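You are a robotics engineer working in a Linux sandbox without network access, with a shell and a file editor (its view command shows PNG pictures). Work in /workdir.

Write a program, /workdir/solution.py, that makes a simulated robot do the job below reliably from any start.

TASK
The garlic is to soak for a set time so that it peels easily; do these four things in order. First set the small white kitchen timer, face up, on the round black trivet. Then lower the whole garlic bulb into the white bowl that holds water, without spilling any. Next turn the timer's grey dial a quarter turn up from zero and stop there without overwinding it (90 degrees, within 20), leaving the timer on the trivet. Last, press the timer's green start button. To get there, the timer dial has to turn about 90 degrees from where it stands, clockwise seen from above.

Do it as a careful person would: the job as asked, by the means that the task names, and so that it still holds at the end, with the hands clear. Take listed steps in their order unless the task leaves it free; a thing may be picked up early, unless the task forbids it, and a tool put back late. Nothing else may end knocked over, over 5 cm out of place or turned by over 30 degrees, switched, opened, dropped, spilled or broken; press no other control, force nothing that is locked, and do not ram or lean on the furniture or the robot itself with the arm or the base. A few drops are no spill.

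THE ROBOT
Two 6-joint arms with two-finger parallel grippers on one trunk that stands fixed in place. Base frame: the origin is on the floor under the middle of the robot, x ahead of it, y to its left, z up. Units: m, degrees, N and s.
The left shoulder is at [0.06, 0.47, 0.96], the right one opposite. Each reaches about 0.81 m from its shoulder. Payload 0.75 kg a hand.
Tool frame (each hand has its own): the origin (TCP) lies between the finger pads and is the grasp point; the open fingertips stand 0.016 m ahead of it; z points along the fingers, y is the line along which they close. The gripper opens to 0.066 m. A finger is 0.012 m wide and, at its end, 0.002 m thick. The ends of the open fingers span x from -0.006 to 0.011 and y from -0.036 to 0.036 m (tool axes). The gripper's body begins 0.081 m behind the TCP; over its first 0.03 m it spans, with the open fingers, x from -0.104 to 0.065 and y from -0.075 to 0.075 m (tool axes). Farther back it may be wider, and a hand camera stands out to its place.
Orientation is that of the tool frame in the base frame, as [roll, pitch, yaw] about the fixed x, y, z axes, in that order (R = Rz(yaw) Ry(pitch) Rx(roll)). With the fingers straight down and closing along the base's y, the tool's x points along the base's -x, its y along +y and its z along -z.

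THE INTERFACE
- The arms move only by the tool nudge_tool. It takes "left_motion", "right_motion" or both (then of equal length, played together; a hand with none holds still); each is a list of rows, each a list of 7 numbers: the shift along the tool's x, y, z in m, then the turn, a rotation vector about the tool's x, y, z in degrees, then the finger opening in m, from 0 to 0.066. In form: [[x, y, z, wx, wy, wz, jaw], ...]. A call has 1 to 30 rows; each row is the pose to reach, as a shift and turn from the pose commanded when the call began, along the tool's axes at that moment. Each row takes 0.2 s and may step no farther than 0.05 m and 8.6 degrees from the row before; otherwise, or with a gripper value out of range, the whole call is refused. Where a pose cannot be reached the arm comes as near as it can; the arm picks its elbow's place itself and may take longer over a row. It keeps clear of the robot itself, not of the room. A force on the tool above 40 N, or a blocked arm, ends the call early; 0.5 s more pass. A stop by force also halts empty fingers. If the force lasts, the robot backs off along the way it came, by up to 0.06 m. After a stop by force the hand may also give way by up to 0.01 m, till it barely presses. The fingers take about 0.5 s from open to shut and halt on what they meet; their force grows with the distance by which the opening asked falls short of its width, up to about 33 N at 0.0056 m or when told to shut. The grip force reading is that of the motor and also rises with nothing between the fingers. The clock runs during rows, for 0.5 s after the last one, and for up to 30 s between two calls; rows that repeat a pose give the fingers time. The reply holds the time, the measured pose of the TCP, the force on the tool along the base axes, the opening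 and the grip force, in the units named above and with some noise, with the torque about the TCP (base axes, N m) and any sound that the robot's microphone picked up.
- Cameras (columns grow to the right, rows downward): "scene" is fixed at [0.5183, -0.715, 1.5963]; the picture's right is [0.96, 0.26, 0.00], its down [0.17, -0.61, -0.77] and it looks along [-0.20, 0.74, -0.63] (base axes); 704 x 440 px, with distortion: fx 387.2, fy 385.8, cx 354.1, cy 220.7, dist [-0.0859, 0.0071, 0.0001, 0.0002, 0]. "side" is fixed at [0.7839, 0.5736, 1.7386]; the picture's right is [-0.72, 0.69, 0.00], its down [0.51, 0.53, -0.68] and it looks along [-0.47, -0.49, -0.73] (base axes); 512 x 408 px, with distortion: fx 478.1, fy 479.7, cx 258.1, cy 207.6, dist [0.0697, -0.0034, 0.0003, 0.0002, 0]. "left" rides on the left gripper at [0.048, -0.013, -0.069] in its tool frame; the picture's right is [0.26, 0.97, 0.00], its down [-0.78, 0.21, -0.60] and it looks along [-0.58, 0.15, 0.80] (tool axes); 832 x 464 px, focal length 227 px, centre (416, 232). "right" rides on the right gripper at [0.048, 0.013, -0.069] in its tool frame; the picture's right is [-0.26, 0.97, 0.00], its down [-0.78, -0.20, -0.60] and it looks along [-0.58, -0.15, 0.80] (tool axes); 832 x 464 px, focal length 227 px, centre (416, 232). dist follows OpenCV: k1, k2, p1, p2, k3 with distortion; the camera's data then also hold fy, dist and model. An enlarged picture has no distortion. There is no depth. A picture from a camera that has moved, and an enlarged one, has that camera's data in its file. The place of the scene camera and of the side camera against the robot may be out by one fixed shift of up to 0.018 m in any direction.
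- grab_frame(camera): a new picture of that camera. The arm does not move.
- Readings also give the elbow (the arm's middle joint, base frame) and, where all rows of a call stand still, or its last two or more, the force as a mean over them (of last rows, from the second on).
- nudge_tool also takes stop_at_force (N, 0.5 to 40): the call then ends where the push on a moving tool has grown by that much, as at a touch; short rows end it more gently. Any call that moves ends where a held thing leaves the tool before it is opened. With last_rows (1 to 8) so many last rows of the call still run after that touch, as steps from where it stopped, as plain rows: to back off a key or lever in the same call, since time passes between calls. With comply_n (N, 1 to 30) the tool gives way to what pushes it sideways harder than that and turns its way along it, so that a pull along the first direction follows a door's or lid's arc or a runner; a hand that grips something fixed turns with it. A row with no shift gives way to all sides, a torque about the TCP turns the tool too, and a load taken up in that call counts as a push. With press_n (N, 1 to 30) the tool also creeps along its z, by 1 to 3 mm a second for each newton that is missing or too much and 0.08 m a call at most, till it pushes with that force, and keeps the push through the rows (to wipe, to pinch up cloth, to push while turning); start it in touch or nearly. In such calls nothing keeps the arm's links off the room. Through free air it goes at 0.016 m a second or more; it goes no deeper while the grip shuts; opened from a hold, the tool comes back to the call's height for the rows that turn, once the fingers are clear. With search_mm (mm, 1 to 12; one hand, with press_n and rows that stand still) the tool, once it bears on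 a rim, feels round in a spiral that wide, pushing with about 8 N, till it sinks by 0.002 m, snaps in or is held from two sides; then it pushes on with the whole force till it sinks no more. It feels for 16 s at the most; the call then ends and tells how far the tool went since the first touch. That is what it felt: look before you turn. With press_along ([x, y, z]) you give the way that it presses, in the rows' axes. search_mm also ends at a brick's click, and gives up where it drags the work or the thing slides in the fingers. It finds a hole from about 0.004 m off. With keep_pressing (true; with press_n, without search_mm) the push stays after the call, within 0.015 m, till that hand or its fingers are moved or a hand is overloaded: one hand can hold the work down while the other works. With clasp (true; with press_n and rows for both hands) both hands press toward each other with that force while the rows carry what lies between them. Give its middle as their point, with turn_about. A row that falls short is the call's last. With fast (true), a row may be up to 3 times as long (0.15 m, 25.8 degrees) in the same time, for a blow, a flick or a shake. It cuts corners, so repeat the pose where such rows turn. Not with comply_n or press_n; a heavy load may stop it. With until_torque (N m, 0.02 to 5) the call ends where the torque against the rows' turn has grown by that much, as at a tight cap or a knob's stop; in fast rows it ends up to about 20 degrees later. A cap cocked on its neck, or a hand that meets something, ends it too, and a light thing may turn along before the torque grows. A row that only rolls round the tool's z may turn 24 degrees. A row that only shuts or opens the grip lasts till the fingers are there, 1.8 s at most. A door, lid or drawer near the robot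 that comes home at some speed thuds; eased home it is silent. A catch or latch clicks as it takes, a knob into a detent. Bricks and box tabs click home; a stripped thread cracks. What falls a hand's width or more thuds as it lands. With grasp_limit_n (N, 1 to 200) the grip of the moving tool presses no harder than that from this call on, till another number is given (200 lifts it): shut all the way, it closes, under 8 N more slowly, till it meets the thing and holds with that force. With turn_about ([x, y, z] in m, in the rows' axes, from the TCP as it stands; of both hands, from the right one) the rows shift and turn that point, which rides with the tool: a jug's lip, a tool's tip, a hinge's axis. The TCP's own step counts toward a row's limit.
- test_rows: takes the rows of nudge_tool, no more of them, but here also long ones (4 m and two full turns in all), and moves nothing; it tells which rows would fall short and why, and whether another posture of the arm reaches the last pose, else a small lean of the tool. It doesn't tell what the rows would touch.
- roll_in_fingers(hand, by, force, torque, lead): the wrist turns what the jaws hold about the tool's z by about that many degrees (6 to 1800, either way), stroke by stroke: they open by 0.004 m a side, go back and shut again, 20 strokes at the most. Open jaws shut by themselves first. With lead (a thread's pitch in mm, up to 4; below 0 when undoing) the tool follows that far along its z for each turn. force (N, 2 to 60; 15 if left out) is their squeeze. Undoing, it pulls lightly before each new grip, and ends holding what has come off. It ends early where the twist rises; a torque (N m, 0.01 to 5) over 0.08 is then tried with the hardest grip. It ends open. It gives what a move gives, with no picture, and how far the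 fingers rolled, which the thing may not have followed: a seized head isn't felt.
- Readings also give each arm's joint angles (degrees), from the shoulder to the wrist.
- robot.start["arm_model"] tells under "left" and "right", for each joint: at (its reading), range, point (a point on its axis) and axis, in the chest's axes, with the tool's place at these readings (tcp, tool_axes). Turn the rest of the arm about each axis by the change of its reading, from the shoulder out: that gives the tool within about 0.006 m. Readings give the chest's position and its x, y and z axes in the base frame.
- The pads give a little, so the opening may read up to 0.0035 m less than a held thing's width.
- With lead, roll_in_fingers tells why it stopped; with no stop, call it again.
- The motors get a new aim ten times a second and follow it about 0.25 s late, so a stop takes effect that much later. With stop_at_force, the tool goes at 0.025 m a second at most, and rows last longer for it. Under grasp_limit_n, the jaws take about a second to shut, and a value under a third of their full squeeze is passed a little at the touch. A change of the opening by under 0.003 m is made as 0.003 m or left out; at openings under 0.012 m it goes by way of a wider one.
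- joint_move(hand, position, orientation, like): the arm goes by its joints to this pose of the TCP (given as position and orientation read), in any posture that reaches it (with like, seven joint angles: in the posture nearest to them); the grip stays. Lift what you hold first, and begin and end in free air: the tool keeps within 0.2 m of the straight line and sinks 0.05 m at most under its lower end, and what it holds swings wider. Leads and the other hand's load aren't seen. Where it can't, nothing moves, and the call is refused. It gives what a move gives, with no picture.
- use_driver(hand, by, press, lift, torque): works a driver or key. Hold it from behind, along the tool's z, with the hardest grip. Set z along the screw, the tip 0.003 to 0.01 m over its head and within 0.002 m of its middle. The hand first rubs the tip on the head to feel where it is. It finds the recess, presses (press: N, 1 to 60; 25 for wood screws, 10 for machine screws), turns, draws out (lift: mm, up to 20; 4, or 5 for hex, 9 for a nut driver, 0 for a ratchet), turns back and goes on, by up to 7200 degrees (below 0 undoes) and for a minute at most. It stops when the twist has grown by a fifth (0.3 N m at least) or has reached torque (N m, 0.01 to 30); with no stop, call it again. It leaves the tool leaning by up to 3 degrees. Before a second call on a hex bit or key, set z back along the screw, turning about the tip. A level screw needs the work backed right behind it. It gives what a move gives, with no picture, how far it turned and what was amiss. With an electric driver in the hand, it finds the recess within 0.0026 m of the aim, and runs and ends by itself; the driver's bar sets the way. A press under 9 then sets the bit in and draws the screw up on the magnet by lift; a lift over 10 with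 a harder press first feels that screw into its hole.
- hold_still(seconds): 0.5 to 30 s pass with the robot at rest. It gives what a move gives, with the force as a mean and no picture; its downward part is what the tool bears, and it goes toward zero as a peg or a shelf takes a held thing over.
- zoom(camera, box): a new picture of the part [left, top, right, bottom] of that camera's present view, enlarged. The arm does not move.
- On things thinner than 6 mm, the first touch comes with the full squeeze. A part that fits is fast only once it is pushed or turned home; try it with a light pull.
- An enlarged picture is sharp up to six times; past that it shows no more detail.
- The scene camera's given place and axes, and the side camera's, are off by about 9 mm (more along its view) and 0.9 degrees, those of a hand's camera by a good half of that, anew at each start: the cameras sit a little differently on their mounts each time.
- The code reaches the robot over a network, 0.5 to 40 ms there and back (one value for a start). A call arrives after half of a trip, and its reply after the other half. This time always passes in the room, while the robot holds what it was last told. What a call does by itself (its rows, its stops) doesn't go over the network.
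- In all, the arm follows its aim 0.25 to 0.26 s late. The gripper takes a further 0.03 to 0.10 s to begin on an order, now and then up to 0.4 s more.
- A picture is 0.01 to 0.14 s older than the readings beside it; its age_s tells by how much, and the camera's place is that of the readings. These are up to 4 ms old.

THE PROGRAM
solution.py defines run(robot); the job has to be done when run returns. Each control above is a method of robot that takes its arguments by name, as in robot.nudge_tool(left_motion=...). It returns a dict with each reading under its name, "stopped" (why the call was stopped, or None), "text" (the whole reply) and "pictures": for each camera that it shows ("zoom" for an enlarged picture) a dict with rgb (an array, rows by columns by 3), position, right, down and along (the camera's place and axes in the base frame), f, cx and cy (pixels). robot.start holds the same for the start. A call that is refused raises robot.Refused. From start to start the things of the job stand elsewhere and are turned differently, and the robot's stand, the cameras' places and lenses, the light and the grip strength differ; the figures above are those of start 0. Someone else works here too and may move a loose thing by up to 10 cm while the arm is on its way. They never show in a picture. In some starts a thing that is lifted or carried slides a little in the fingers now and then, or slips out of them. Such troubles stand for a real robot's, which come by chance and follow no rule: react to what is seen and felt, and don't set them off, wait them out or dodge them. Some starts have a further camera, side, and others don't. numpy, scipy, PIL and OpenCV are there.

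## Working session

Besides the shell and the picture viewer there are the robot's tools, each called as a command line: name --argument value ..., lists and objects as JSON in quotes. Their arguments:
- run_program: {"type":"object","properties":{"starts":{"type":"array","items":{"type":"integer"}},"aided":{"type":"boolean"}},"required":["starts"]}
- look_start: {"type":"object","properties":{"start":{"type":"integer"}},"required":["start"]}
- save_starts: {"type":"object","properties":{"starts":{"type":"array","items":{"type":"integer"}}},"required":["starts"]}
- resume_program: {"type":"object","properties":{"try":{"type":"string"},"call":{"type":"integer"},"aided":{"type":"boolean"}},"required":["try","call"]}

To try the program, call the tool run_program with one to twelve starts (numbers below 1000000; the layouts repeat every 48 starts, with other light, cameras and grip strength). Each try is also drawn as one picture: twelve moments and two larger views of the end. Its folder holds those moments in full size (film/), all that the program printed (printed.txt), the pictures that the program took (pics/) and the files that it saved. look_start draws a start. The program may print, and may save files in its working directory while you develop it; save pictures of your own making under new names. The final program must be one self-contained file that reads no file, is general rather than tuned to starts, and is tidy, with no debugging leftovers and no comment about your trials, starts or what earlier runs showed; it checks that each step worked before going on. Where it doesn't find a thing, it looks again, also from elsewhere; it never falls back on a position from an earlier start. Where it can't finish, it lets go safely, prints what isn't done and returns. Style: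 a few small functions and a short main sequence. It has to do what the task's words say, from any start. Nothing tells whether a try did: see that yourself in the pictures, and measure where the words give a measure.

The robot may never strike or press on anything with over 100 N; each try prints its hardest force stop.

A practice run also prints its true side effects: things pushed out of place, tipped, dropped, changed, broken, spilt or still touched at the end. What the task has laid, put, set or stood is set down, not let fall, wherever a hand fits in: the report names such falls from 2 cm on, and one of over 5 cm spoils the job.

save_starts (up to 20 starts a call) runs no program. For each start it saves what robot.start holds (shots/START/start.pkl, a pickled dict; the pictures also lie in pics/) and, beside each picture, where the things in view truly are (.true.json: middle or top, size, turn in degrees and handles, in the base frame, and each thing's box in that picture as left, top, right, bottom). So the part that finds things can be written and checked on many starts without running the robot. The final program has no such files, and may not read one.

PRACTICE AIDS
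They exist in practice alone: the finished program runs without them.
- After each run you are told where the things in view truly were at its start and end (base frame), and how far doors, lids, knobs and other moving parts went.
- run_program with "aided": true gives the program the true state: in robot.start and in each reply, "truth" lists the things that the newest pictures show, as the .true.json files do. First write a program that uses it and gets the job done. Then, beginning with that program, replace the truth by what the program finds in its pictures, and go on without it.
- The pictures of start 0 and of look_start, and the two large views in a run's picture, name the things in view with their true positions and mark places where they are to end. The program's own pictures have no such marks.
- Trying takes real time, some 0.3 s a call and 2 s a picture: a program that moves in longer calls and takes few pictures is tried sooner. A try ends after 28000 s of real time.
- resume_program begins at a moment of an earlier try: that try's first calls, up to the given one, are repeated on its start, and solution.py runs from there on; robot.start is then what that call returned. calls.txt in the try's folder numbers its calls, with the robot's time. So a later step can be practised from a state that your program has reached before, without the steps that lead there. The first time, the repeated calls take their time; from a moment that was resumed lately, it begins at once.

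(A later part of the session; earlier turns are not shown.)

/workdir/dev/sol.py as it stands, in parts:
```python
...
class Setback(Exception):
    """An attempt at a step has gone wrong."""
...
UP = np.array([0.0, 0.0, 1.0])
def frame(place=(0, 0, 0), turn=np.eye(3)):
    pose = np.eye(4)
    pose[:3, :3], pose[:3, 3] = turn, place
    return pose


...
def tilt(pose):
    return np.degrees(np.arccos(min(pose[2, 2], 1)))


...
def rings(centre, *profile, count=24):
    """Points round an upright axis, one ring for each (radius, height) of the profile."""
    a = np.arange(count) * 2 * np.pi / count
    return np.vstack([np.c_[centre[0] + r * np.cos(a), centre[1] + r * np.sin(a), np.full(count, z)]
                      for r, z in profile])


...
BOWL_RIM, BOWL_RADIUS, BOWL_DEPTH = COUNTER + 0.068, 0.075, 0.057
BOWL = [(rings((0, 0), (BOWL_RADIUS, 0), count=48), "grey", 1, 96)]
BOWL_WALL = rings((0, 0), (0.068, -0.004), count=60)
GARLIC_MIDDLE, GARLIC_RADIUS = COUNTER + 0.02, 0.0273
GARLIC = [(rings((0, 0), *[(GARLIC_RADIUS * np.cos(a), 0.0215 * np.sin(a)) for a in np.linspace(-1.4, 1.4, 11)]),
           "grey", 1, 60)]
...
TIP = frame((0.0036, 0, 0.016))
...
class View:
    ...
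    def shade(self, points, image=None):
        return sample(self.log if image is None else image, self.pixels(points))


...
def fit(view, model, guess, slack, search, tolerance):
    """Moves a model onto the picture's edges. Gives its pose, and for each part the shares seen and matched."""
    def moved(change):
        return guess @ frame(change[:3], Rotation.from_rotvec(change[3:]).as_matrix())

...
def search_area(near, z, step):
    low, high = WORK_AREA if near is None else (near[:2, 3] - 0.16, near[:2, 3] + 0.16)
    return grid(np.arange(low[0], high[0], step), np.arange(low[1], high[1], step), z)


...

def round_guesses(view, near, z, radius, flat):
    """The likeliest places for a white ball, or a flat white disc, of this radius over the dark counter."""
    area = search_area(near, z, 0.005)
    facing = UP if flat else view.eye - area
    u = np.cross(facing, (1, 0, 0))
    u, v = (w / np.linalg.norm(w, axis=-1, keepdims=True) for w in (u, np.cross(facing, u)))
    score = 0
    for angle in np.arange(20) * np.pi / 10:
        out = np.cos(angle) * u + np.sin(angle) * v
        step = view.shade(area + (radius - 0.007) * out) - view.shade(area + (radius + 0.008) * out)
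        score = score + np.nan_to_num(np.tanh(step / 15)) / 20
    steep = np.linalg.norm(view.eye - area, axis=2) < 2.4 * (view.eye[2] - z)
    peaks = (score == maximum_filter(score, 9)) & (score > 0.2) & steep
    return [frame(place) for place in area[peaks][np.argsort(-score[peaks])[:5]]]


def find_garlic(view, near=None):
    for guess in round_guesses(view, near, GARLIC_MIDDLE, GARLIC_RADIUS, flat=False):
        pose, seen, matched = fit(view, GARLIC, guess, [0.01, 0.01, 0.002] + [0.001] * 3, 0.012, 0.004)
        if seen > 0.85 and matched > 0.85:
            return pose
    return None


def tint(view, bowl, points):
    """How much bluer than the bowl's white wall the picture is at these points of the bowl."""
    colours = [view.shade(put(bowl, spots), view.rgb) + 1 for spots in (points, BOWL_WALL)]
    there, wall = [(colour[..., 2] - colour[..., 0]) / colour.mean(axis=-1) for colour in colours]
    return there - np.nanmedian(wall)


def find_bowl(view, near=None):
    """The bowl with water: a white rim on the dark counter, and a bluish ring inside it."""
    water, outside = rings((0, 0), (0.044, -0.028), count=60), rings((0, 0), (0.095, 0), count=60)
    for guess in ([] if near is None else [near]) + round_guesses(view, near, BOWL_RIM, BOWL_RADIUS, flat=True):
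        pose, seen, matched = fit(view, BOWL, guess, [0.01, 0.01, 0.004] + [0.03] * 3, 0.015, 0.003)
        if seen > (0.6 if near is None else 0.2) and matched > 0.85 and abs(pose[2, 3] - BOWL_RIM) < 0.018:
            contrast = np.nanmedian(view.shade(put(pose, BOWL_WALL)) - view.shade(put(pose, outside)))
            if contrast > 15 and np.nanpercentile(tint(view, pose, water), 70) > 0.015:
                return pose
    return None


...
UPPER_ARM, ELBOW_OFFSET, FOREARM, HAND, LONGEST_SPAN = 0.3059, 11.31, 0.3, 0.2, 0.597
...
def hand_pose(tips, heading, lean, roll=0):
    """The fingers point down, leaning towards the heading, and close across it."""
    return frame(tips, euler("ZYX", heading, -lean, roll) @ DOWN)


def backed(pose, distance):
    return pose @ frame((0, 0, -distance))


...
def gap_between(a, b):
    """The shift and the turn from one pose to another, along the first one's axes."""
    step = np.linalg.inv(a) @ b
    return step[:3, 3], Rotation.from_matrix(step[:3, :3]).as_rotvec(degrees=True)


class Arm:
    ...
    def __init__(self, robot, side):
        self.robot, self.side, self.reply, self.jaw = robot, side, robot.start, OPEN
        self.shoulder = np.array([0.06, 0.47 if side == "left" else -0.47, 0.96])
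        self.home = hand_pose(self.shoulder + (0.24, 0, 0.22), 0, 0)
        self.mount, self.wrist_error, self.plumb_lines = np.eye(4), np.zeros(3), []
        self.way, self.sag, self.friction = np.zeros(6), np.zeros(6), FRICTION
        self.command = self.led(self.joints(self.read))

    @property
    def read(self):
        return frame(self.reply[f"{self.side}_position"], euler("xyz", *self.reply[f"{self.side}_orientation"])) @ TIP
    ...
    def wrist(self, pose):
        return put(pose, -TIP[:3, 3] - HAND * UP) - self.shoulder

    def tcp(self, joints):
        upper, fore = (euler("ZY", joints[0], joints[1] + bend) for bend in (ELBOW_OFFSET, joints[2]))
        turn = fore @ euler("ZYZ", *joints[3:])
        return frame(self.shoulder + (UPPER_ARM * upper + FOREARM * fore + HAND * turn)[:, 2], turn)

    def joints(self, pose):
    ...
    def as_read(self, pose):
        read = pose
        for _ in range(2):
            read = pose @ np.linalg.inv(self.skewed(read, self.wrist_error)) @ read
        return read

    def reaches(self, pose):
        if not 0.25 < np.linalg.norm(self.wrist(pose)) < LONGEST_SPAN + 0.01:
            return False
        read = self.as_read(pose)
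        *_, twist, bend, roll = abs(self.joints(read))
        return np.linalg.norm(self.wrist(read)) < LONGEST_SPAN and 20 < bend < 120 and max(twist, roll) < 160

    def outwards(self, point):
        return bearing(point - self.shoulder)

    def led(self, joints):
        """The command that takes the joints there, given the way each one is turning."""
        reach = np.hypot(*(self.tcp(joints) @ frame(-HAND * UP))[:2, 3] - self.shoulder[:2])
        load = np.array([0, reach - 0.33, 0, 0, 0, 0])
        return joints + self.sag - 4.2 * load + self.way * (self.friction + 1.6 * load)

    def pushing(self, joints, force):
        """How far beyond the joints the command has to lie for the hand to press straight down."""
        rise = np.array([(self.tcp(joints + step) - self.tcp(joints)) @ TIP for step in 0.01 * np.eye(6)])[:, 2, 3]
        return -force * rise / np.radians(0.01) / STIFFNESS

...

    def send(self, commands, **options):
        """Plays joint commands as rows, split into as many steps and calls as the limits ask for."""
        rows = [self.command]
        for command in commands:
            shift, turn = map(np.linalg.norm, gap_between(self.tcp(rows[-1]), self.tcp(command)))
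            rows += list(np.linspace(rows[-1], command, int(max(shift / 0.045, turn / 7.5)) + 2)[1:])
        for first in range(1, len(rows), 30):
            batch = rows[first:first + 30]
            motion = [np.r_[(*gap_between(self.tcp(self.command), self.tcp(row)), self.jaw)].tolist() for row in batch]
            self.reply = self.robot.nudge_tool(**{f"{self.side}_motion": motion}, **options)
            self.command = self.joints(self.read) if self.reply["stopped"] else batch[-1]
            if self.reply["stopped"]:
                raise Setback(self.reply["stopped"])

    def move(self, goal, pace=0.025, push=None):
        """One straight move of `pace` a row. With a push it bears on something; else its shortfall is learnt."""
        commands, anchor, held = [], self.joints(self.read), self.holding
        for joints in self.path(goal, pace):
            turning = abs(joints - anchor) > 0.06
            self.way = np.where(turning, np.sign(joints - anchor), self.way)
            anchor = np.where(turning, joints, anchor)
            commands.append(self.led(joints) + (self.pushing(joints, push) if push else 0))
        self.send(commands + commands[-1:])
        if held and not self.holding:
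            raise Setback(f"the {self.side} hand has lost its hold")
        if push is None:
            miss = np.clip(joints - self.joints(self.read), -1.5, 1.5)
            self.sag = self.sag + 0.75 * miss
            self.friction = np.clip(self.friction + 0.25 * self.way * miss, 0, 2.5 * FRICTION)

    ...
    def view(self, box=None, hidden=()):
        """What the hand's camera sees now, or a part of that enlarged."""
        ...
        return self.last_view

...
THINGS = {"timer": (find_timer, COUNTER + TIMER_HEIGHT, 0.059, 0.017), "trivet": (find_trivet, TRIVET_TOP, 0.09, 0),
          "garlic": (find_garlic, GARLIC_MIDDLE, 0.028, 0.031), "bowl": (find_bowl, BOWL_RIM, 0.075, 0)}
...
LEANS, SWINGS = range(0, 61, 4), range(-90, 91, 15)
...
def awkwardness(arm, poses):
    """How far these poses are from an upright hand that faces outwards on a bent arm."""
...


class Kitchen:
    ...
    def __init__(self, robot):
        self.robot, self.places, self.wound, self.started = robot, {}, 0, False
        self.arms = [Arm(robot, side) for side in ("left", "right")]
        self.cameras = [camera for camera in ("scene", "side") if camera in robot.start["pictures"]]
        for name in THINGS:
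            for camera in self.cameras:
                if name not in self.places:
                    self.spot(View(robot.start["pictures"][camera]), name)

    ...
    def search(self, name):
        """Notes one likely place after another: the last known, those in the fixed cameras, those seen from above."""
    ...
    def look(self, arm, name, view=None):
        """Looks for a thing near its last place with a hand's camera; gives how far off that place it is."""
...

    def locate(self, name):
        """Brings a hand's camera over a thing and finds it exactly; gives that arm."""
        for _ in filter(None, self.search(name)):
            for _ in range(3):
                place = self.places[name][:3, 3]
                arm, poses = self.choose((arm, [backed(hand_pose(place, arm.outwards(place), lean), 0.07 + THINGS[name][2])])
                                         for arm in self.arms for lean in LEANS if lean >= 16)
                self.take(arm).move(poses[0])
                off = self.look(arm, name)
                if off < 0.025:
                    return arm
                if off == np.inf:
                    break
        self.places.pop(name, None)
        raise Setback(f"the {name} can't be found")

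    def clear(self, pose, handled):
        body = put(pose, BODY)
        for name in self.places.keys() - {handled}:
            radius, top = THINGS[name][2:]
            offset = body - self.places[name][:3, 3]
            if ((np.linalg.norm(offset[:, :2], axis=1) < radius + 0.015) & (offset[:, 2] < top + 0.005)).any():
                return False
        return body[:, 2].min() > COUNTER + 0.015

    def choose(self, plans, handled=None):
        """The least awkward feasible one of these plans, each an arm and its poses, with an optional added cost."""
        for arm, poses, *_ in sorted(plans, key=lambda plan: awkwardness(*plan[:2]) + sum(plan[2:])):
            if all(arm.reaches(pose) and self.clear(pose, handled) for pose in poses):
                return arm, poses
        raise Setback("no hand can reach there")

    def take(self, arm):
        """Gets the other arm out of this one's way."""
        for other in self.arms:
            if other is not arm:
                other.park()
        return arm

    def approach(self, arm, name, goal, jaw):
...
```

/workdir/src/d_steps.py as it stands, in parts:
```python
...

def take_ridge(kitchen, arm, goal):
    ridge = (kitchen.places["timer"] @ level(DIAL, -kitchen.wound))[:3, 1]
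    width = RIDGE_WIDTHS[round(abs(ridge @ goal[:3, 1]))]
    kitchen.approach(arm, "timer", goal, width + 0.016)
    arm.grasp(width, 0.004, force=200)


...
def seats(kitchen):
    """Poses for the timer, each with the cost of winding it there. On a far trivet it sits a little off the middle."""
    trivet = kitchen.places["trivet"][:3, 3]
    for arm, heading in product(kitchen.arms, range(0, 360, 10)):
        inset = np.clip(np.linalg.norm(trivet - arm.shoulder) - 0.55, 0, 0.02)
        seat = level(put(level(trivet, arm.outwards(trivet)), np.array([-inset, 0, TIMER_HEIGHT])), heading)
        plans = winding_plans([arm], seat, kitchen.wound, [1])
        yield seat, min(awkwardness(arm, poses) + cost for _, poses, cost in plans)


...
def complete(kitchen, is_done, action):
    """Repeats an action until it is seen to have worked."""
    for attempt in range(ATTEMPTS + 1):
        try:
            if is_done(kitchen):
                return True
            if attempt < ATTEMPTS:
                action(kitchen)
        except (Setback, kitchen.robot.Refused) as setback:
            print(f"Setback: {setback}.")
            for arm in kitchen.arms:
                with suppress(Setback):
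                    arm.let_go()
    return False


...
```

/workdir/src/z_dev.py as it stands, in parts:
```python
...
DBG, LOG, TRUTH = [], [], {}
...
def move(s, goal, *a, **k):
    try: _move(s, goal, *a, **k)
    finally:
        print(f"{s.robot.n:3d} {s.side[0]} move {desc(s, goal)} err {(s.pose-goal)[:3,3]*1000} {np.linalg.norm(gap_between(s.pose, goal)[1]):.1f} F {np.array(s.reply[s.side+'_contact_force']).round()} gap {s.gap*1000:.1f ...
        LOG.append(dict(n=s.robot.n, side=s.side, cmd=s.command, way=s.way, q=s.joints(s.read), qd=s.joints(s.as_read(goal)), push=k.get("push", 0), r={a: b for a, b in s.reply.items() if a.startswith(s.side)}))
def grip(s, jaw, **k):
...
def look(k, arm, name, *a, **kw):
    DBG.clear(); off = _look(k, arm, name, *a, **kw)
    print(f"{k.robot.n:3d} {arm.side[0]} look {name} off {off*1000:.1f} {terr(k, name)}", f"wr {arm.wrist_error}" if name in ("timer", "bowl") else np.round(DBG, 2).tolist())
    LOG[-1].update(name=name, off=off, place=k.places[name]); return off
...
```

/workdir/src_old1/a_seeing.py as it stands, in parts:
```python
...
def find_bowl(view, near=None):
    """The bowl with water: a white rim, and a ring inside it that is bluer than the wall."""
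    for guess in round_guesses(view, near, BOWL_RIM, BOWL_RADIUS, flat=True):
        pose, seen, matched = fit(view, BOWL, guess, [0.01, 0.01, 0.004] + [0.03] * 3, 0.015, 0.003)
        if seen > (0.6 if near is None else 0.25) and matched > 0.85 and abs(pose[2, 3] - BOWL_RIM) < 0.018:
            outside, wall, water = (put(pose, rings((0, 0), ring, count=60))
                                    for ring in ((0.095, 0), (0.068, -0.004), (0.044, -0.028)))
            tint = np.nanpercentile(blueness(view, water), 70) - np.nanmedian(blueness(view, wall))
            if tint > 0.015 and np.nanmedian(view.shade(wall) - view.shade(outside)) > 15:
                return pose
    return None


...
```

```bash
cd /workdir && python3 - <<'E'
p='src/a_seeing.py'; s=open(p).read()
s=s.replace('''BOWL = [(rings((0, 0), (BOWL_RADIUS, 0), count=48), "grey", 1, 96)]''','''BOWL = [(rings((0, 0), *[(BOWL_RADIUS - 0.1 * d - 6.5 * d * d, -d) for d in np.arange(6) / 100], count=48), "grey", 1, 96)]''')
a=s.index("def round_guesses"); b=s.index("def tint")
s=s[:a]+'''def round_guesses(view, near, z, radius, flat):
    """The likeliest places for a white ball, or a flat white disc, of this radius over the dark counter."""
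    area = search_area(near, z, 0.005)
    facing = UP if flat else view.eye - area
    u = np.cross(facing, (1, 0, 0))
    u, v = (w / np.linalg.norm(w, axis=-1, keepdims=True) for w in (u, np.cross(facing, u)))
    score = 0
    for angle in np.arange(20) * np.pi / 10:
        out = np.cos(angle) * u + np.sin(angle) * v
        step = view.shade(area + (radius - 0.007) * out) - view.shade(area + (radius + 0.008) * out)
        score = score + np.nan_to_num(np.tanh(step / 15)) / 20
    steep = np.linalg.norm(view.eye - area, axis=2) < 2.4 * (view.eye[2] - z)
    peaks = (score == maximum_filter(score, 9)) & (score > 0.2) & steep
    return ([] if near is None else [near]) + [frame(place) for place in area[peaks][np.argsort(-score[peaks])[:5]]]


def find_garlic(view, near=None):
    for guess in round_guesses(view, near, GARLIC_MIDDLE, GARLIC_RADIUS, flat=False):
        pose, seen, matched = fit(view, GARLIC, guess, [0.01, 0.01, 0.002] + [0.001] * 3, 0.012, 0.004)
        DBG.append((seen[0], matched[0]))
        if min(seen, matched) > (0.75 if guess is near else 0.85):
            return pose
    return None


'''+s[b:]
s=s.replace("for guess in ([] if near is None else [near]) + round_guesses(view, near, BOWL_RIM","for guess in round_guesses(view, near, BOWL_RIM")
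s=s.replace('''        if seen > (0.6 if near is None else 0.2) and''','''        DBG.append((seen[0], matched[0]))
        if seen > (0.6 if near is None else 0.2) and''')
open(p,'w').write(s)

p='src/b_arms.py'; s=open(p).read()
s=s.replace("        self.command = self.led(self.joints(self.read))\n\n    @property\n    def read","        self.command = self.tcp(self.led(self.joints(self.read)))\n\n    @property\n    def read")
a=s.index("    def reaches"); b=s.index("    def outwards")
s=s[:a]+'''    def reaches(self, pose):
        """Whether the pose is within the joints' ranges, and the hand can swing there without straightening the wrist."""
        if not 0.25 < np.linalg.norm(self.wrist(pose)) < LONGEST_SPAN + 0.01:
            return False
        read = self.as_read(pose)
        *_, bend, roll = abs(self.joints(read))
        *_, twist, least_bend, _ = abs(self.joints(hand_pose(read[:3, 3], self.outwards(read[:3, 3]), tilt(-read))))
        return np.linalg.norm(self.wrist(read)) < LONGEST_SPAN and bend < 120 and roll < 160 and least_bend > 10 > twist

'''+s[b:]
a=s.index("    def send"); b=s.index("    def move")
s=s[:a]+'''    def send(self, commands, **options):
        """Plays commanded poses of the TCP as rows, split into as many steps and calls as the limits ask for."""
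        rows = []
        for last, command in zip([self.command, *commands], commands):
            shift, turn = gap_between(last, command)
            count = int(max(np.linalg.norm(shift) / 0.045, np.linalg.norm(turn) / 7.5)) + 1
            rows += [last @ frame(share * shift, Rotation.from_rotvec(share * turn, degrees=True).as_matrix())
                     for share in np.arange(1, count + 1) / count]
        for batch in (rows[first:first + 30] for first in range(0, len(rows), 30)):
            motion = [np.r_[(*gap_between(self.command, row), self.jaw)].tolist() for row in batch]
            self.reply = self.robot.nudge_tool(**{f"{self.side}_motion": motion}, **options)
            if self.reply["stopped"]:
                self.command = self.tcp(self.joints(self.read))
                raise Setback(self.reply["stopped"])
            if "out of reach" in self.reply["text"]:
                self.command = self.tcp(self.led(self.joints(self.read)))
                raise Setback(f"the {self.side} arm can't get there")
            self.command = batch[-1]

'''+s[b:]
s=s.replace("commands.append(self.led(joints) + (self.pushing(joints, push) if push else 0))","commands.append(self.tcp(self.led(joints) + (self.pushing(joints, push) if push else 0)))")
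open(p,'w').write(s)

p='src/c_job.py'; s=open(p).read()
s=s.replace('''        self.arms = [Arm''','''        self.chosen, self.shunned = [], []
        self.arms = [Arm''')
a=s.index("    def locate"); b=s.index("    def clear")
s=s[:a]+'''    def viewpoints(self, name):
        place = self.places[name][:3, 3]
        for arm, swing, lean in product(self.arms, (0, -20, 20), LEANS[4:]):
            yield arm, [backed(hand_pose(place, arm.outwards(place) + swing, lean), 0.07 + THINGS[name][2])]

    def locate(self, name):
        """Brings a hand's camera over a thing and finds it exactly; gives that arm."""
        for _ in filter(None, self.search(name)):
            for _ in range(3):
                arm, (viewpoint,) = self.choose(self.viewpoints(name))
                self.take(arm).move(viewpoint)
                off = self.look(arm, name)
                if off < 0.025:
                    return arm
                if off == np.inf:
                    self.shunned += self.chosen
                    break
        self.places.pop(name, None)
        raise Setback(f"the {name} can't be found")

'''+s[b:]
a=s.index("    def choose"); b=s.index("    def take")
s=s[:a]+'''    def choose(self, plans, handled=None):
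        """The best feasible plan, each an arm, its poses and any added cost. What has gone wrong before is shunned."""
        def cost(plan):
            arm, poses, *added = plan
            alike = sum((poses[0][:3, :3] * turn).sum() > 2.97 for turn in self.shunned)
            return awkwardness(arm, poses) + sum(added) + 8 * alike

        for arm, poses, *_ in sorted(plans, key=cost):
            if all(arm.reaches(pose) and self.clear(pose, handled) for pose in poses):
                self.chosen = [poses[0][:3, :3]]
                return arm, poses
        raise Setback("no hand can reach there")

'''+s[b:]
open(p,'w').write(s)

p='src/d_steps.py'; s=open(p).read()
s=s.replace('''            print(f"Setback: {setback}.")
            for arm in kitchen.arms:
                with suppress(Setback):''','''            print(f"Setback: {setback}.")
            kitchen.shunned += kitchen.chosen
            for arm in kitchen.arms:
                with suppress(Setback):''')
s=s.replace('''seen to have worked."""
''','''seen to have worked."""
    kitchen.shunned = []
''')
s=s.replace("        yield seat, min(awkwardness(arm, poses) + cost for _, poses, cost in plans)",'''        costs = [awkwardness(arm, poses) + cost for _, poses, cost in plans]
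        yield seat, min(costs)''')
open(p,'w').write(s)
p='src/z_dev.py'; s=open(p).read()
s=s.replace('''f"wr {arm.wrist_error}" if name in ("timer", "bowl") else np.round(DBG, 2).tolist())''','''f"wr {arm.wrist_error}" if name in ("timer", "bowl") else "", np.round(np.float64(DBG), 2).tolist()[:3])''')
s=s.replace("cmd=s.command,","cmd=s.joints(s.command @ TIP),")
open(p,'w').write(s)
E
python3 dev/build.py dev/sol.py && python3 dev/t7.py 1 3 4 5 6 10 15 17 30 31 32 33 34; python3 dev/build.py solution.py dev
```

```text
1 ENDl(-17,44)(-60,44)s535 G l(0,16)(0,18)s426 W l(30,12)(-60,12)s532 P l(15,16)s528 1.8
3 r(-40,44)(40,44)s534 G l(0,16)(0,18)s520 W r(40,52)(-50,52)s540 P l(0,32)s523 1.8
4 r(-52,16)(25,16)s526 G l(0,52)(0,18)s575 W r(26,16)(-64,16)s537 P r(15,20)s526 1.8
5 r(-43,52)(39,52)s543 G l(0,52)(0,30)s534 W r(40,56)(-50,56)s551 P r(30,52)s533 1.8
6 ENDr(-30,52)(38,52)s542 G l(0,24)(0,30)s563 W ENDr(38,52)(-30,52)s538 P r(0,36)s528 1.8
10 r(-19,52)(36,52)s546 G l(0,20)(0,24)s527 W r(36,52)(-31,52)s535 P r(30,56)s532 1.8
15 l(25,52)(37,52)s551 G l(-30,8)(0,18)s460 W l(37,40)(-53,40)s534 P l(0,24)s530 1.8
17 ENDl(-31,48)(-45,48)s546 G l(0,16)(0,18)s463 W l(45,-0)(-45,0)s534 P l(0,8)s528 1.7
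30 r(104,44)(41,44)s546 G l(0,24)(0,18)s532 W r(41,52)(-49,52)s534 P r(30,48)s527 1.7
31 r(65,40)(35,40)s534 G l(-15,24)(0,18)s568 W r(36,52)(-54,52)s534 P r(30,40)s538 1.7
32 r(-42,48)(37,48)s528 G l(0,16)(0,24)s537 W r(37,52)(-53,52)s543 P r(30,44)s538 1.8
33 r(64,48)(-41,48)s550 G l(0,16)(0,18)s486 W ENDr(50,56)(-40,56)s557 P l(0,56)s532 1.7
34 r(76,48)(45,48)s542 G l(0,16)(0,18)s517 W r(44,52)(-46,52)s536 P r(0,32)s532 1.8
```

run_program --starts '[5,10,6,33,4,15,17,3]' --aided true

```text
start 5: the program ran to its end; ended at 156 s after 114 calls; force stops 0; side effects: none; picture: runs/015_start5/film.png
truly, at the start (base frame, m): kitchen timer middle [0.643, -0.289, 0.931], turned -114.0 degrees; trivet middle [0.64, -0.13, 0.929], turned -90.0 degrees; garlic bulb middle [0.533, 0.014, 0.946], turned 58.0 degrees; cereal bowl middle [0.566, 0.231, 0.954], turned -178.0 degrees; timer dial middle [0.632, -0.269, 0.948], turned to 0.0 degrees (shut 0.0, open 300.0); timer start button middle [0.616, -0.3, 0.945], slid to -0.0 (shut 0.0, open 0.002)
truly, at the end (base frame, m): kitchen timer middle [0.627, -0.14, 0.949], turned -22.0 degrees; trivet middle [0.637, -0.133, 0.929], turned -91.0 degrees; garlic bulb middle [0.58, 0.224, 0.964], turned 78.0 degrees; cereal bowl middle [0.566, 0.231, 0.954], turned -178.0 degrees; timer dial middle [0.607, -0.152, 0.966], turned to 89.1 degrees (shut 0.0, open 300.0); timer start button middle [0.639, -0.167, 0.963], slid to -0.0 (shut 0.0, open 0.002)
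truly, parts that move: timer dial turns from 0 (shut) to 300 (open) degrees: 0 at the start, 0 to 89.1 on the way, 89.1 at the end; timer start button slides from 0 (shut) to 2 (open) mm: -0 at the start, -0 to 1.9 on the way, -0 at the end; left pan cupboard door turns from 0 (shut) to 108 (open) degrees: 0 at the start, 0 to 0 on the way, 0 at the end; top drawer slides from 0 (shut) to 475 (open) mm: 0 at the start, 0 to 0 on the way, 0 at the end

start 10: the program ran to its end; ended at 214 s after 136 calls; force stops 0; side effects: none; picture: runs/015_start10/film.png
truly, at the start (base frame, m): kitchen timer middle [0.598, -0.213, 0.931], turned -82.0 degrees; trivet middle [0.555, 0.0, 0.929], turned -174.0 degrees; garlic bulb middle [0.474, 0.148, 0.946], turned -113.0 degrees; cereal bowl middle [0.566, 0.332, 0.954], turned -100.0 degrees; timer dial middle [0.578, -0.202, 0.948], turned to 0.0 degrees (shut 0.0, open 300.0); timer start button middle [0.581, -0.237, 0.945], slid to -0.0 (shut 0.0, open 0.002)
truly, at the end (base frame, m): kitchen timer middle [0.545, -0.011, 0.949], turned 38.0 degrees; trivet middle [0.558, -0.001, 0.929], turned -175.0 degrees; garlic bulb middle [0.578, 0.327, 0.963], turned -90.0 degrees; cereal bowl middle [0.566, 0.332, 0.954], turned -100.0 degrees; timer dial middle [0.545, -0.034, 0.966], turned to 83.1 degrees (shut 0.0, open 300.0); timer start button middle [0.574, -0.013, 0.963], slid to -0.0 (shut 0.0, open 0.002)
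truly, parts that move: timer dial turns from 0 (shut) to 300 (open) degrees: 0 at the start, 0 to 83.1 on the way, 83.1 at the end; timer start button slides from 0 (shut) to 2 (open) mm: -0 at the start, -0 to 2.5 on the way, -0 at the end; kitchen scale tare button slides from 0 (shut) to 2 (open) mm: -0 at the start, -0 to -0 on the way, -0 at the end; left pan cupboard door turns from 0 (shut) to 108 (open) degrees: 0 at the start, 0 to 0 on the way, 0 at the end

start 6: the program ran to its end; ended at 151 s after 99 calls; force stops 0; side effects: none; picture: runs/015_start6/film.png
truly, at the start (base frame, m): kitchen timer middle [0.637, -0.287, 0.931], turned 168.0 degrees; trivet middle [0.563, -0.044, 0.929], turned 67.0 degrees; garlic bulb middle [0.518, 0.117, 0.946], turned 2.0 degrees; cereal bowl middle [0.623, 0.284, 0.954], turned 18.0 degrees; timer dial middle [0.654, -0.272, 0.948], turned to 0.0 degrees (shut 0.0, open 300.0); timer start button middle [0.621, -0.263, 0.945], slid to -0.0 (shut 0.0, open 0.002)
truly, at the end (base frame, m): kitchen timer middle [0.557, -0.062, 0.949], turned 78.0 degrees; trivet middle [0.562, -0.046, 0.929], turned 66.0 degrees; garlic bulb middle [0.637, 0.278, 0.963], turned 22.0 degrees; cereal bowl middle [0.622, 0.284, 0.954], turned 18.0 degrees; timer dial middle [0.572, -0.08, 0.966], turned to 87.0 degrees (shut 0.0, open 300.0); timer start button middle [0.581, -0.046, 0.963], slid to -0.0 (shut 0.0, open 0.002)
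truly, parts that move: timer dial turns from 0 (shut) to 300 (open) degrees: 0 at the start, 0 to 87.2 on the way, 87 at the end; timer start button slides from 0 (shut) to 2 (open) mm: -0 at the start, -0 to 2.5 on the way, -0 at the end; kitchen scale tare button slides from 0 (shut) to 2 (open) mm: -0 at the start, -0 to -0 on the way, -0 at the end; left pan cupboard door turns from 0 (shut) to 108 (open) degrees: 0 at the start, 0 to 0 on the way, 0 at the end; top drawer slides from 0 (shut) to 475 (open) mm: 0 at the start, 0 to 0 on the way, 0 at the end

start 33: the program ran to its end; ended at 172 s after 115 calls; force stops 0; side effects: none; picture: runs/015_start33/film.png
truly, at the start (base frame, m): kitchen timer middle [0.567, -0.294, 0.931], turned 173.0 degrees; trivet middle [0.54, -0.03, 0.929], turned -90.0 degrees; garlic bulb middle [0.406, 0.165, 0.946], turned -164.0 degrees; cereal bowl middle [0.457, 0.324, 0.954], turned 33.0 degrees; timer dial middle [0.583, -0.278, 0.948], turned to 0.0 degrees (shut 0.0, open 300.0); timer start button middle [0.549, -0.272, 0.945], slid to -0.0 (shut 0.0, open 0.002); lid middle [0.705, 0.37, 1.187], turned -120.0 degrees; jar lid middle [0.705, 0.525, 1.02], turned -130.0 degrees; sunflower oil bottle middle [0.705, 0.37, 1.056], turned -120.0 degrees
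truly, at the end (base frame, m): kitchen timer middle [0.528, -0.044, 0.949], turned 89.0 degrees; trivet middle [0.54, -0.031, 0.929], turned -90.0 degrees; garlic bulb middle [0.465, 0.323, 0.964], turned -142.0 degrees; cereal bowl middle [0.457, 0.324, 0.954], turned 33.0 degrees; timer dial middle [0.546, -0.058, 0.966], turned to 88.8 degrees (shut 0.0, open 300.0); timer start button middle [0.548, -0.023, 0.963], slid to -0.0 (shut 0.0, open 0.002); lid middle [0.705, 0.37, 1.187], turned -120.0 degrees; jar lid middle [0.705, 0.525, 1.02], turned -130.0 degrees; sunflower oil bottle middle [0.705, 0.37, 1.056], turned -120.0 degrees
truly, parts that move: timer dial turns from 0 (shut) to 300 (open) degrees: 0 at the start, 0 to 88.8 on the way, 88.8 at the end; timer start button slides from 0 (shut) to 2 (open) mm: -0 at the start, -0 to 1.8 on the way, -0 at the end; kitchen scale tare button slides from 0 (shut) to 2 (open) mm: -0 at the start, -0 to -0 on the way, -0 at the end; left pan cupboard door turns from 0 (shut) to 108 (open) degrees: 0 at the start, 0 to 0 on the way, 0 at the end
Setback: stopped in row 5 (right hand): the held thing left the tool; the commanded pose is now the measured o

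start 4: the program ran to its end; ended at 141 s after 103 calls; force stops 0; side effects: none; picture: runs/015_start4/film.png
truly, at the start (base frame, m): kitchen timer middle [0.494, -0.347, 0.931], turned -124.0 degrees; trivet middle [0.505, -0.173, 0.929], turned 84.0 degrees; garlic bulb middle [0.648, 0.087, 0.946], turned -173.0 degrees; cereal bowl middle [0.507, 0.318, 0.954], turned -40.0 degrees; timer dial middle [0.487, -0.325, 0.948], turned to 0.0 degrees (shut 0.0, open 300.0); timer start button middle [0.466, -0.353, 0.945], slid to -0.0 (shut 0.0, open 0.002)
truly, at the end (base frame, m): kitchen timer middle [0.499, -0.18, 0.949], turned -27.0 degrees; trivet middle [0.505, -0.173, 0.929], turned 84.0 degrees; garlic bulb middle [0.519, 0.313, 0.964], turned -158.0 degrees; cereal bowl middle [0.507, 0.318, 0.954], turned -40.0 degrees; timer dial middle [0.479, -0.19, 0.966], turned to 91.6 degrees (shut 0.0, open 300.0); timer start button middle [0.509, -0.207, 0.963], slid to -0.0 (shut 0.0, open 0.002)
truly, parts that move: timer dial turns from 0 (shut) to 300 (open) degrees: 0 at the start, 0 to 92 on the way, 91.6 at the end; timer start button slides from 0 (shut) to 2 (open) mm: -0 at the start, -0 to 2.5 on the way, -0 at the end; kitchen scale tare button slides from 0 (shut) to 2 (open) mm: -0 at the start, -0 to -0 on the way, -0 at the end; top drawer slides from 0 (shut) to 475 (open) mm: 0 at the start, 0 to 0 on the way, 0 at the end; second drawer slides from 0 (shut) to 475 (open) mm: 0 at the start, 0 to 0 on the way, 0 at the end

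start 15: the program ran to its end; ended at 139 s after 95 calls; force stops 0; side effects: none; picture: runs/015_start15/film.png
truly, at the start (base frame, m): kitchen timer middle [0.351, -0.119, 0.931], turned 51.0 degrees; trivet middle [0.44, 0.07, 0.929], turned -90.0 degrees; garlic bulb middle [0.349, 0.202, 0.946], turned 176.0 degrees; cereal bowl middle [0.393, 0.335, 0.954], turned -172.0 degrees; timer dial middle [0.356, -0.141, 0.948], turned to 0.0 degrees (shut 0.0, open 300.0); timer start button middle [0.38, -0.115, 0.945], slid to -0.0 (shut 0.0, open 0.002); kitchen scale tare button middle [0.569, -0.545, 0.939], slid to -0.0 (shut 0.0, open 0.002); kitchen scale middle [0.655, -0.49, 0.929], turned -90.0 degrees
truly, at the end (base frame, m): kitchen timer middle [0.439, 0.078, 0.949], turned 81.0 degrees; trivet middle [0.44, 0.07, 0.929], turned -90.0 degrees; garlic bulb middle [0.4, 0.332, 0.964], turned -132.0 degrees; cereal bowl middle [0.393, 0.335, 0.954], turned -172.0 degrees; timer dial middle [0.454, 0.061, 0.966], turned to 90.9 degrees (shut 0.0, open 300.0); timer start button middle [0.462, 0.095, 0.963], slid to -0.0 (shut 0.0, open 0.002); lid middle [0.605, 0.47, 1.187], turned -120.0 degrees; sunflower oil bottle middle [0.605, 0.47, 1.056], turned -120.0 degrees; jar lid middle [0.605, 0.625, 1.02], turned -130.0 degrees; kitchen scale tare button middle [0.569, -0.545, 0.939], slid to -0.0 (shut 0.0, open 0.002); garlic paste jar middle [0.605, 0.625, 0.971], turned -130.0 degrees; onion bowl middle [0.635, 0.345, 0.957], turned -90.0 degrees; teaspoon middle [0.625, 0.55, 0.927], turned -10.0 degrees; kitchen scale middle [0.655, -0.49, 0.929], turned -90.0 degrees
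truly, parts that move: timer dial turns from 0 (shut) to 300 (open) degrees: 0 at the start, 0 to 90.9 on the way, 90.9 at the end; timer start button slides from 0 (shut) to 2 (open) mm: -0 at the start, -0 to 2.5 on the way, -0 at the end; kitchen scale tare button slides from 0 (shut) to 2 (open) mm: -0 at the start, -0 to -0 on the way, -0 at the end; left pan cupboard door turns from 0 (shut) to 108 (open) degrees: 0 at the start, 0 to 0 on the way, 0 at the end

start 17: the program ran to its end; ended at 160 s after 113 calls; force stops 0; side effects: none; picture: runs/015_start17/film.png
truly, at the start (base frame, m): kitchen timer middle [0.376, -0.118, 0.931], turned -93.0 degrees; trivet middle [0.396, 0.136, 0.929], turned -97.0 degrees; garlic bulb middle [0.464, 0.313, 0.946], turned -122.0 degrees; cereal bowl middle [0.4, 0.536, 0.954], turned -163.0 degrees; timer dial middle [0.359, -0.103, 0.948], turned to 0.0 degrees (shut 0.0, open 300.0); timer start button middle [0.355, -0.138, 0.945], slid to -0.0 (shut 0.0, open 0.002); kitchen scale tare button middle [0.569, -0.445, 0.939], slid to -0.0 (shut 0.0, open 0.002); kitchen scale middle [0.655, -0.39, 0.929], turned -90.0 degrees
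truly, at the end (base frame, m): kitchen timer middle [0.376, 0.157, 0.949], turned -89.0 degrees; trivet middle [0.396, 0.136, 0.929], turned -97.0 degrees; garlic bulb middle [0.408, 0.539, 0.964], turned -89.0 degrees; cereal bowl middle [0.4, 0.536, 0.954], turned -163.0 degrees; timer dial middle [0.358, 0.171, 0.966], turned to 87.8 degrees (shut 0.0, open 300.0); timer start button middle [0.356, 0.136, 0.963], slid to -0.0 (shut 0.0, open 0.002); lid middle [0.605, 0.57, 1.187], turned -120.0 degrees; sunflower oil bottle middle [0.605, 0.57, 1.056], turned -120.0 degrees; kitchen scale tare button middle [0.569, -0.445, 0.939], slid to -0.0 (shut 0.0, open 0.002); onion bowl middle [0.635, 0.445, 0.957], turned -90.0 degrees; jar lid middle [0.605, 0.725, 1.02], turned -130.0 degrees; kitchen scale middle [0.655, -0.39, 0.929], turned -90.0 degrees
truly, parts that move: timer dial turns from 0 (shut) to 300 (open) degrees: 0 at the start, 0 to 87.8 on the way, 87.8 at the end; timer start button slides from 0 (shut) to 2 (open) mm: -0 at the start, -0 to 2.2 on the way, -0 at the end; kitchen scale tare button slides from 0 (shut) to 2 (open) mm: -0 at the start, -0 to -0 on the way, -0 at the end; wall cupboard light button slides from 0 (shut) to 2 (open) mm: -0 at the start, -0 to -0 on the way, -0 at the end; top drawer slides from 0 (shut) to 475 (open) mm: 0 at the start, 0 to 0 on the way, 0 at the end
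Setback: the fingers have shut to 0.000 m instead of 0.0065 m.

start 3: the program ran to its end; ended at 135 s after 96 calls; force stops 0; side effects: none; picture: runs/015_start3/film.png
truly, at the start (base frame, m): kitchen timer middle [0.449, -0.308, 0.931], turned 70.0 degrees; trivet middle [0.447, -0.002, 0.929], turned -173.0 degrees; garlic bulb middle [0.451, 0.156, 0.946], turned 102.0 degrees; cereal bowl middle [0.409, 0.309, 0.954], turned 43.0 degrees; timer dial middle [0.461, -0.327, 0.948], turned to 0.0 degrees (shut 0.0, open 300.0); timer start button middle [0.475, -0.295, 0.945], slid to -0.0 (shut 0.0, open 0.002); lid middle [0.655, 0.42, 1.187], turned -120.0 degrees; sunflower oil bottle middle [0.655, 0.42, 1.056], turned -120.0 degrees; jar lid middle [0.655, 0.575, 1.02], turned -130.0 degrees; garlic paste jar middle [0.655, 0.575, 0.971], turned -130.0 degrees
truly, at the end (base frame, m): kitchen timer middle [0.435, -0.032, 0.949], turned 175.0 degrees; trivet middle [0.445, -0.005, 0.929], turned -175.0 degrees; garlic bulb middle [0.415, 0.307, 0.964], turned 118.0 degrees; cereal bowl middle [0.409, 0.309, 0.954], turned 43.0 degrees; timer dial middle [0.451, -0.015, 0.966], turned to 88.0 degrees (shut 0.0, open 300.0); timer start button middle [0.416, -0.01, 0.963], slid to -0.0 (shut 0.0, open 0.002); lid middle [0.655, 0.42, 1.187], turned -120.0 degrees; sunflower oil bottle middle [0.655, 0.42, 1.056], turned -120.0 degrees; jar lid middle [0.655, 0.575, 1.02], turned -130.0 degrees; kitchen scale tare button middle [0.619, -0.595, 0.939], slid to -0.0 (shut 0.0, open 0.002); garlic paste jar middle [0.655, 0.575, 0.971], turned -130.0 degrees
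truly, parts that move: timer dial turns from 0 (shut) to 300 (open) degrees: 0 at the start, 0 to 88 on the way, 88 at the end; timer start button slides from 0 (shut) to 2 (open) mm: -0 at the start, -0 to 2.5 on the way, -0 at the end; kitchen scale tare button slides from 0 (shut) to 2 (open) mm: -0 at the start, -0 to -0 on the way, -0 at the end; left pan cupboard door turns from 0 (shut) to 108 (open) degrees: 0 at the start, 0 to 0 on the way, 0 at the end; top drawer slides from 0 (shut) to 475 (open) mm: 0 at the start, 0 to 0 on the way, 0 at the end
```

```bash
cd /workdir && cat > dev/sum.py <<'E'
import sys,re,glob,numpy as np
for pat in sys.argv[1:]:
  for f in sorted(glob.glob(f'/workdir/runs/{pat}*/trace.txt')):
    T=open(f).read().split('\n'); out=[]; yaw=None; Fm=0; last=''
    for l in T:
        m=re.search(r'F \[(.*?)\]',l)
        if m: Fm=max(Fm,np.linalg.norm([float(x) for x in m[1].split()])); last=l
        m=re.search(r'look timer off (?!inf).* yaw (-?\d+) true-err \[(.*?)\]',l)
        if m: yaw=m[1]
        m=re.search(r"dial (\S+) .*'now': ([\d.-]+)",l)
        if m: out.append(f'D{m[1]}/{m[2]}@{yaw}')
        elif l.startswith('    dial'): out.append('D'+l.split()[1])
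        m=re.search(r'holds (\w)\w+ \[(.*)\]',l)
        if m: out.append(f'H{float(m[2]):.2f}')
        m=re.search(r'^ *(\d+) \w look (\w+) off inf',l)
        if m: out.append(f'MISS{m[2][:3]}{m[1]}')
        m=re.search(r'grip 0 -> ([\d.]+)',l)
        if m: out.append(f"g{float(m[1]):.0f}({last.split()[1]}{re.search('sw(.*?) err',last)[1]})")
        if l.startswith('Setback'): out.append('['+l[9:][-70:].replace('; the commanded pose is now the measured one','')+']')
        if l.startswith(('Not','Trace')): out.append(l[:40])
        if 'click' in l: out.append('click'); ck=True
        if len(out) and out[-1]=='click' and ' move ' in l: out[-1]='click'+l.split()[-1]
    print(f.split('/')[-2],f'Fmax{Fm:.0f}',' '.join(out))
E
python3 dev/sum.py 012_start24 012_start1/ 015
```

```text
012_start24 Fmax28 D-2.0/0.0@-170 g6(r-116 ln4) D1.6/0.0@-10 H0.03 g54(l0 ln16) H-0.05 D1.3/0.0@-10 g6(r23 ln8) D83.5/84.6@-13 g0(r-0 ln12) click1
015_start10 Fmax29 D0.7/0.0@-81 g6(r-20 ln52) D5.1/1.6@1 H0.05 g55(l-0 ln16) H-0.08 D4.6/1.6@0 g6(r42 ln56) D84.2/82.9@-5 g6(r-45 ln56) D84.5/83.1@39 g0(l0 ln56) click1
015_start15 Fmax31 D1.9/0.0@52 g6(l25 ln52) D-0.2/3.8@79 H0.04 g54(l-30 ln8) H-0.06 D0.1/3.8@81 g6(l37 ln40) D94.3/90.9@80 g0(l-0 ln24) click1
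015_start17 Fmax27 D0.1/0.0@-97 g29(l-30 ln48) D1.7/0.0@-92 H0.05 g54(l0 ln16) H-0.06 D1.9/0.0@-90 g0(l39 ln-0) [the fingers have shut to 0.000 m instead of 0.0065 m.] D2.0/2.4@-89 g6(l44 ln-0) D89.0/87.8@-90 g0(l-0 ln0) click1
015_start3 Fmax27 D1.4/0.0@72 g6(r-41 ln40) D-5.0/0.1@178 H0.06 g54(l-0 ln16) H-0.07 D-4.7/0.1@178 g6(r38 ln52) D91.8/88.0@175 g0(r-0 ln28) click1
015_start33 Fmax26 D-6.6/0.0@176 g6(r64 ln52) [ held thing left the tool.] D-4.4/0.0@175 g6(r66 ln48) D3.0/0.5@90 H0.02 g55(l0 ln16) H-0.07 D2.9/0.5@90 g29(r46 ln56) D87.4/88.8@89 g0(l0 ln55) click1
015_start4 Fmax29 D0.5/0.0@-128 g6(r-55 ln12) D1.6/0.0@-31 H0.06 g54(l-0 ln52) H-0.08 D1.7/0.0@-31 g6(r26 ln12) D90.2/91.6@-28 g0(r15 ln16) click1
015_start5 Fmax30 D0.6/0.0@-116 g6(r-43 ln52) D-1.5/0.2@-20 H0.06 g55(l-0 ln52) H-0.09 D-2.0/0.2@-20 g6(r39 ln56) D67.8/67.3@-22 g6(r-30 ln56) D90.1/89.1@-22 g0(r30 ln52) click1
015_start6 Fmax33 D-6.6/0.0@167 g6(r61 ln56) D2.1/0.0@80 H0.02 g55(l-0 ln24) H-0.10 D1.9/0.0@80 g29(r40 ln55) D86.1/87.0@78 g0(l-0 ln55) click1
```

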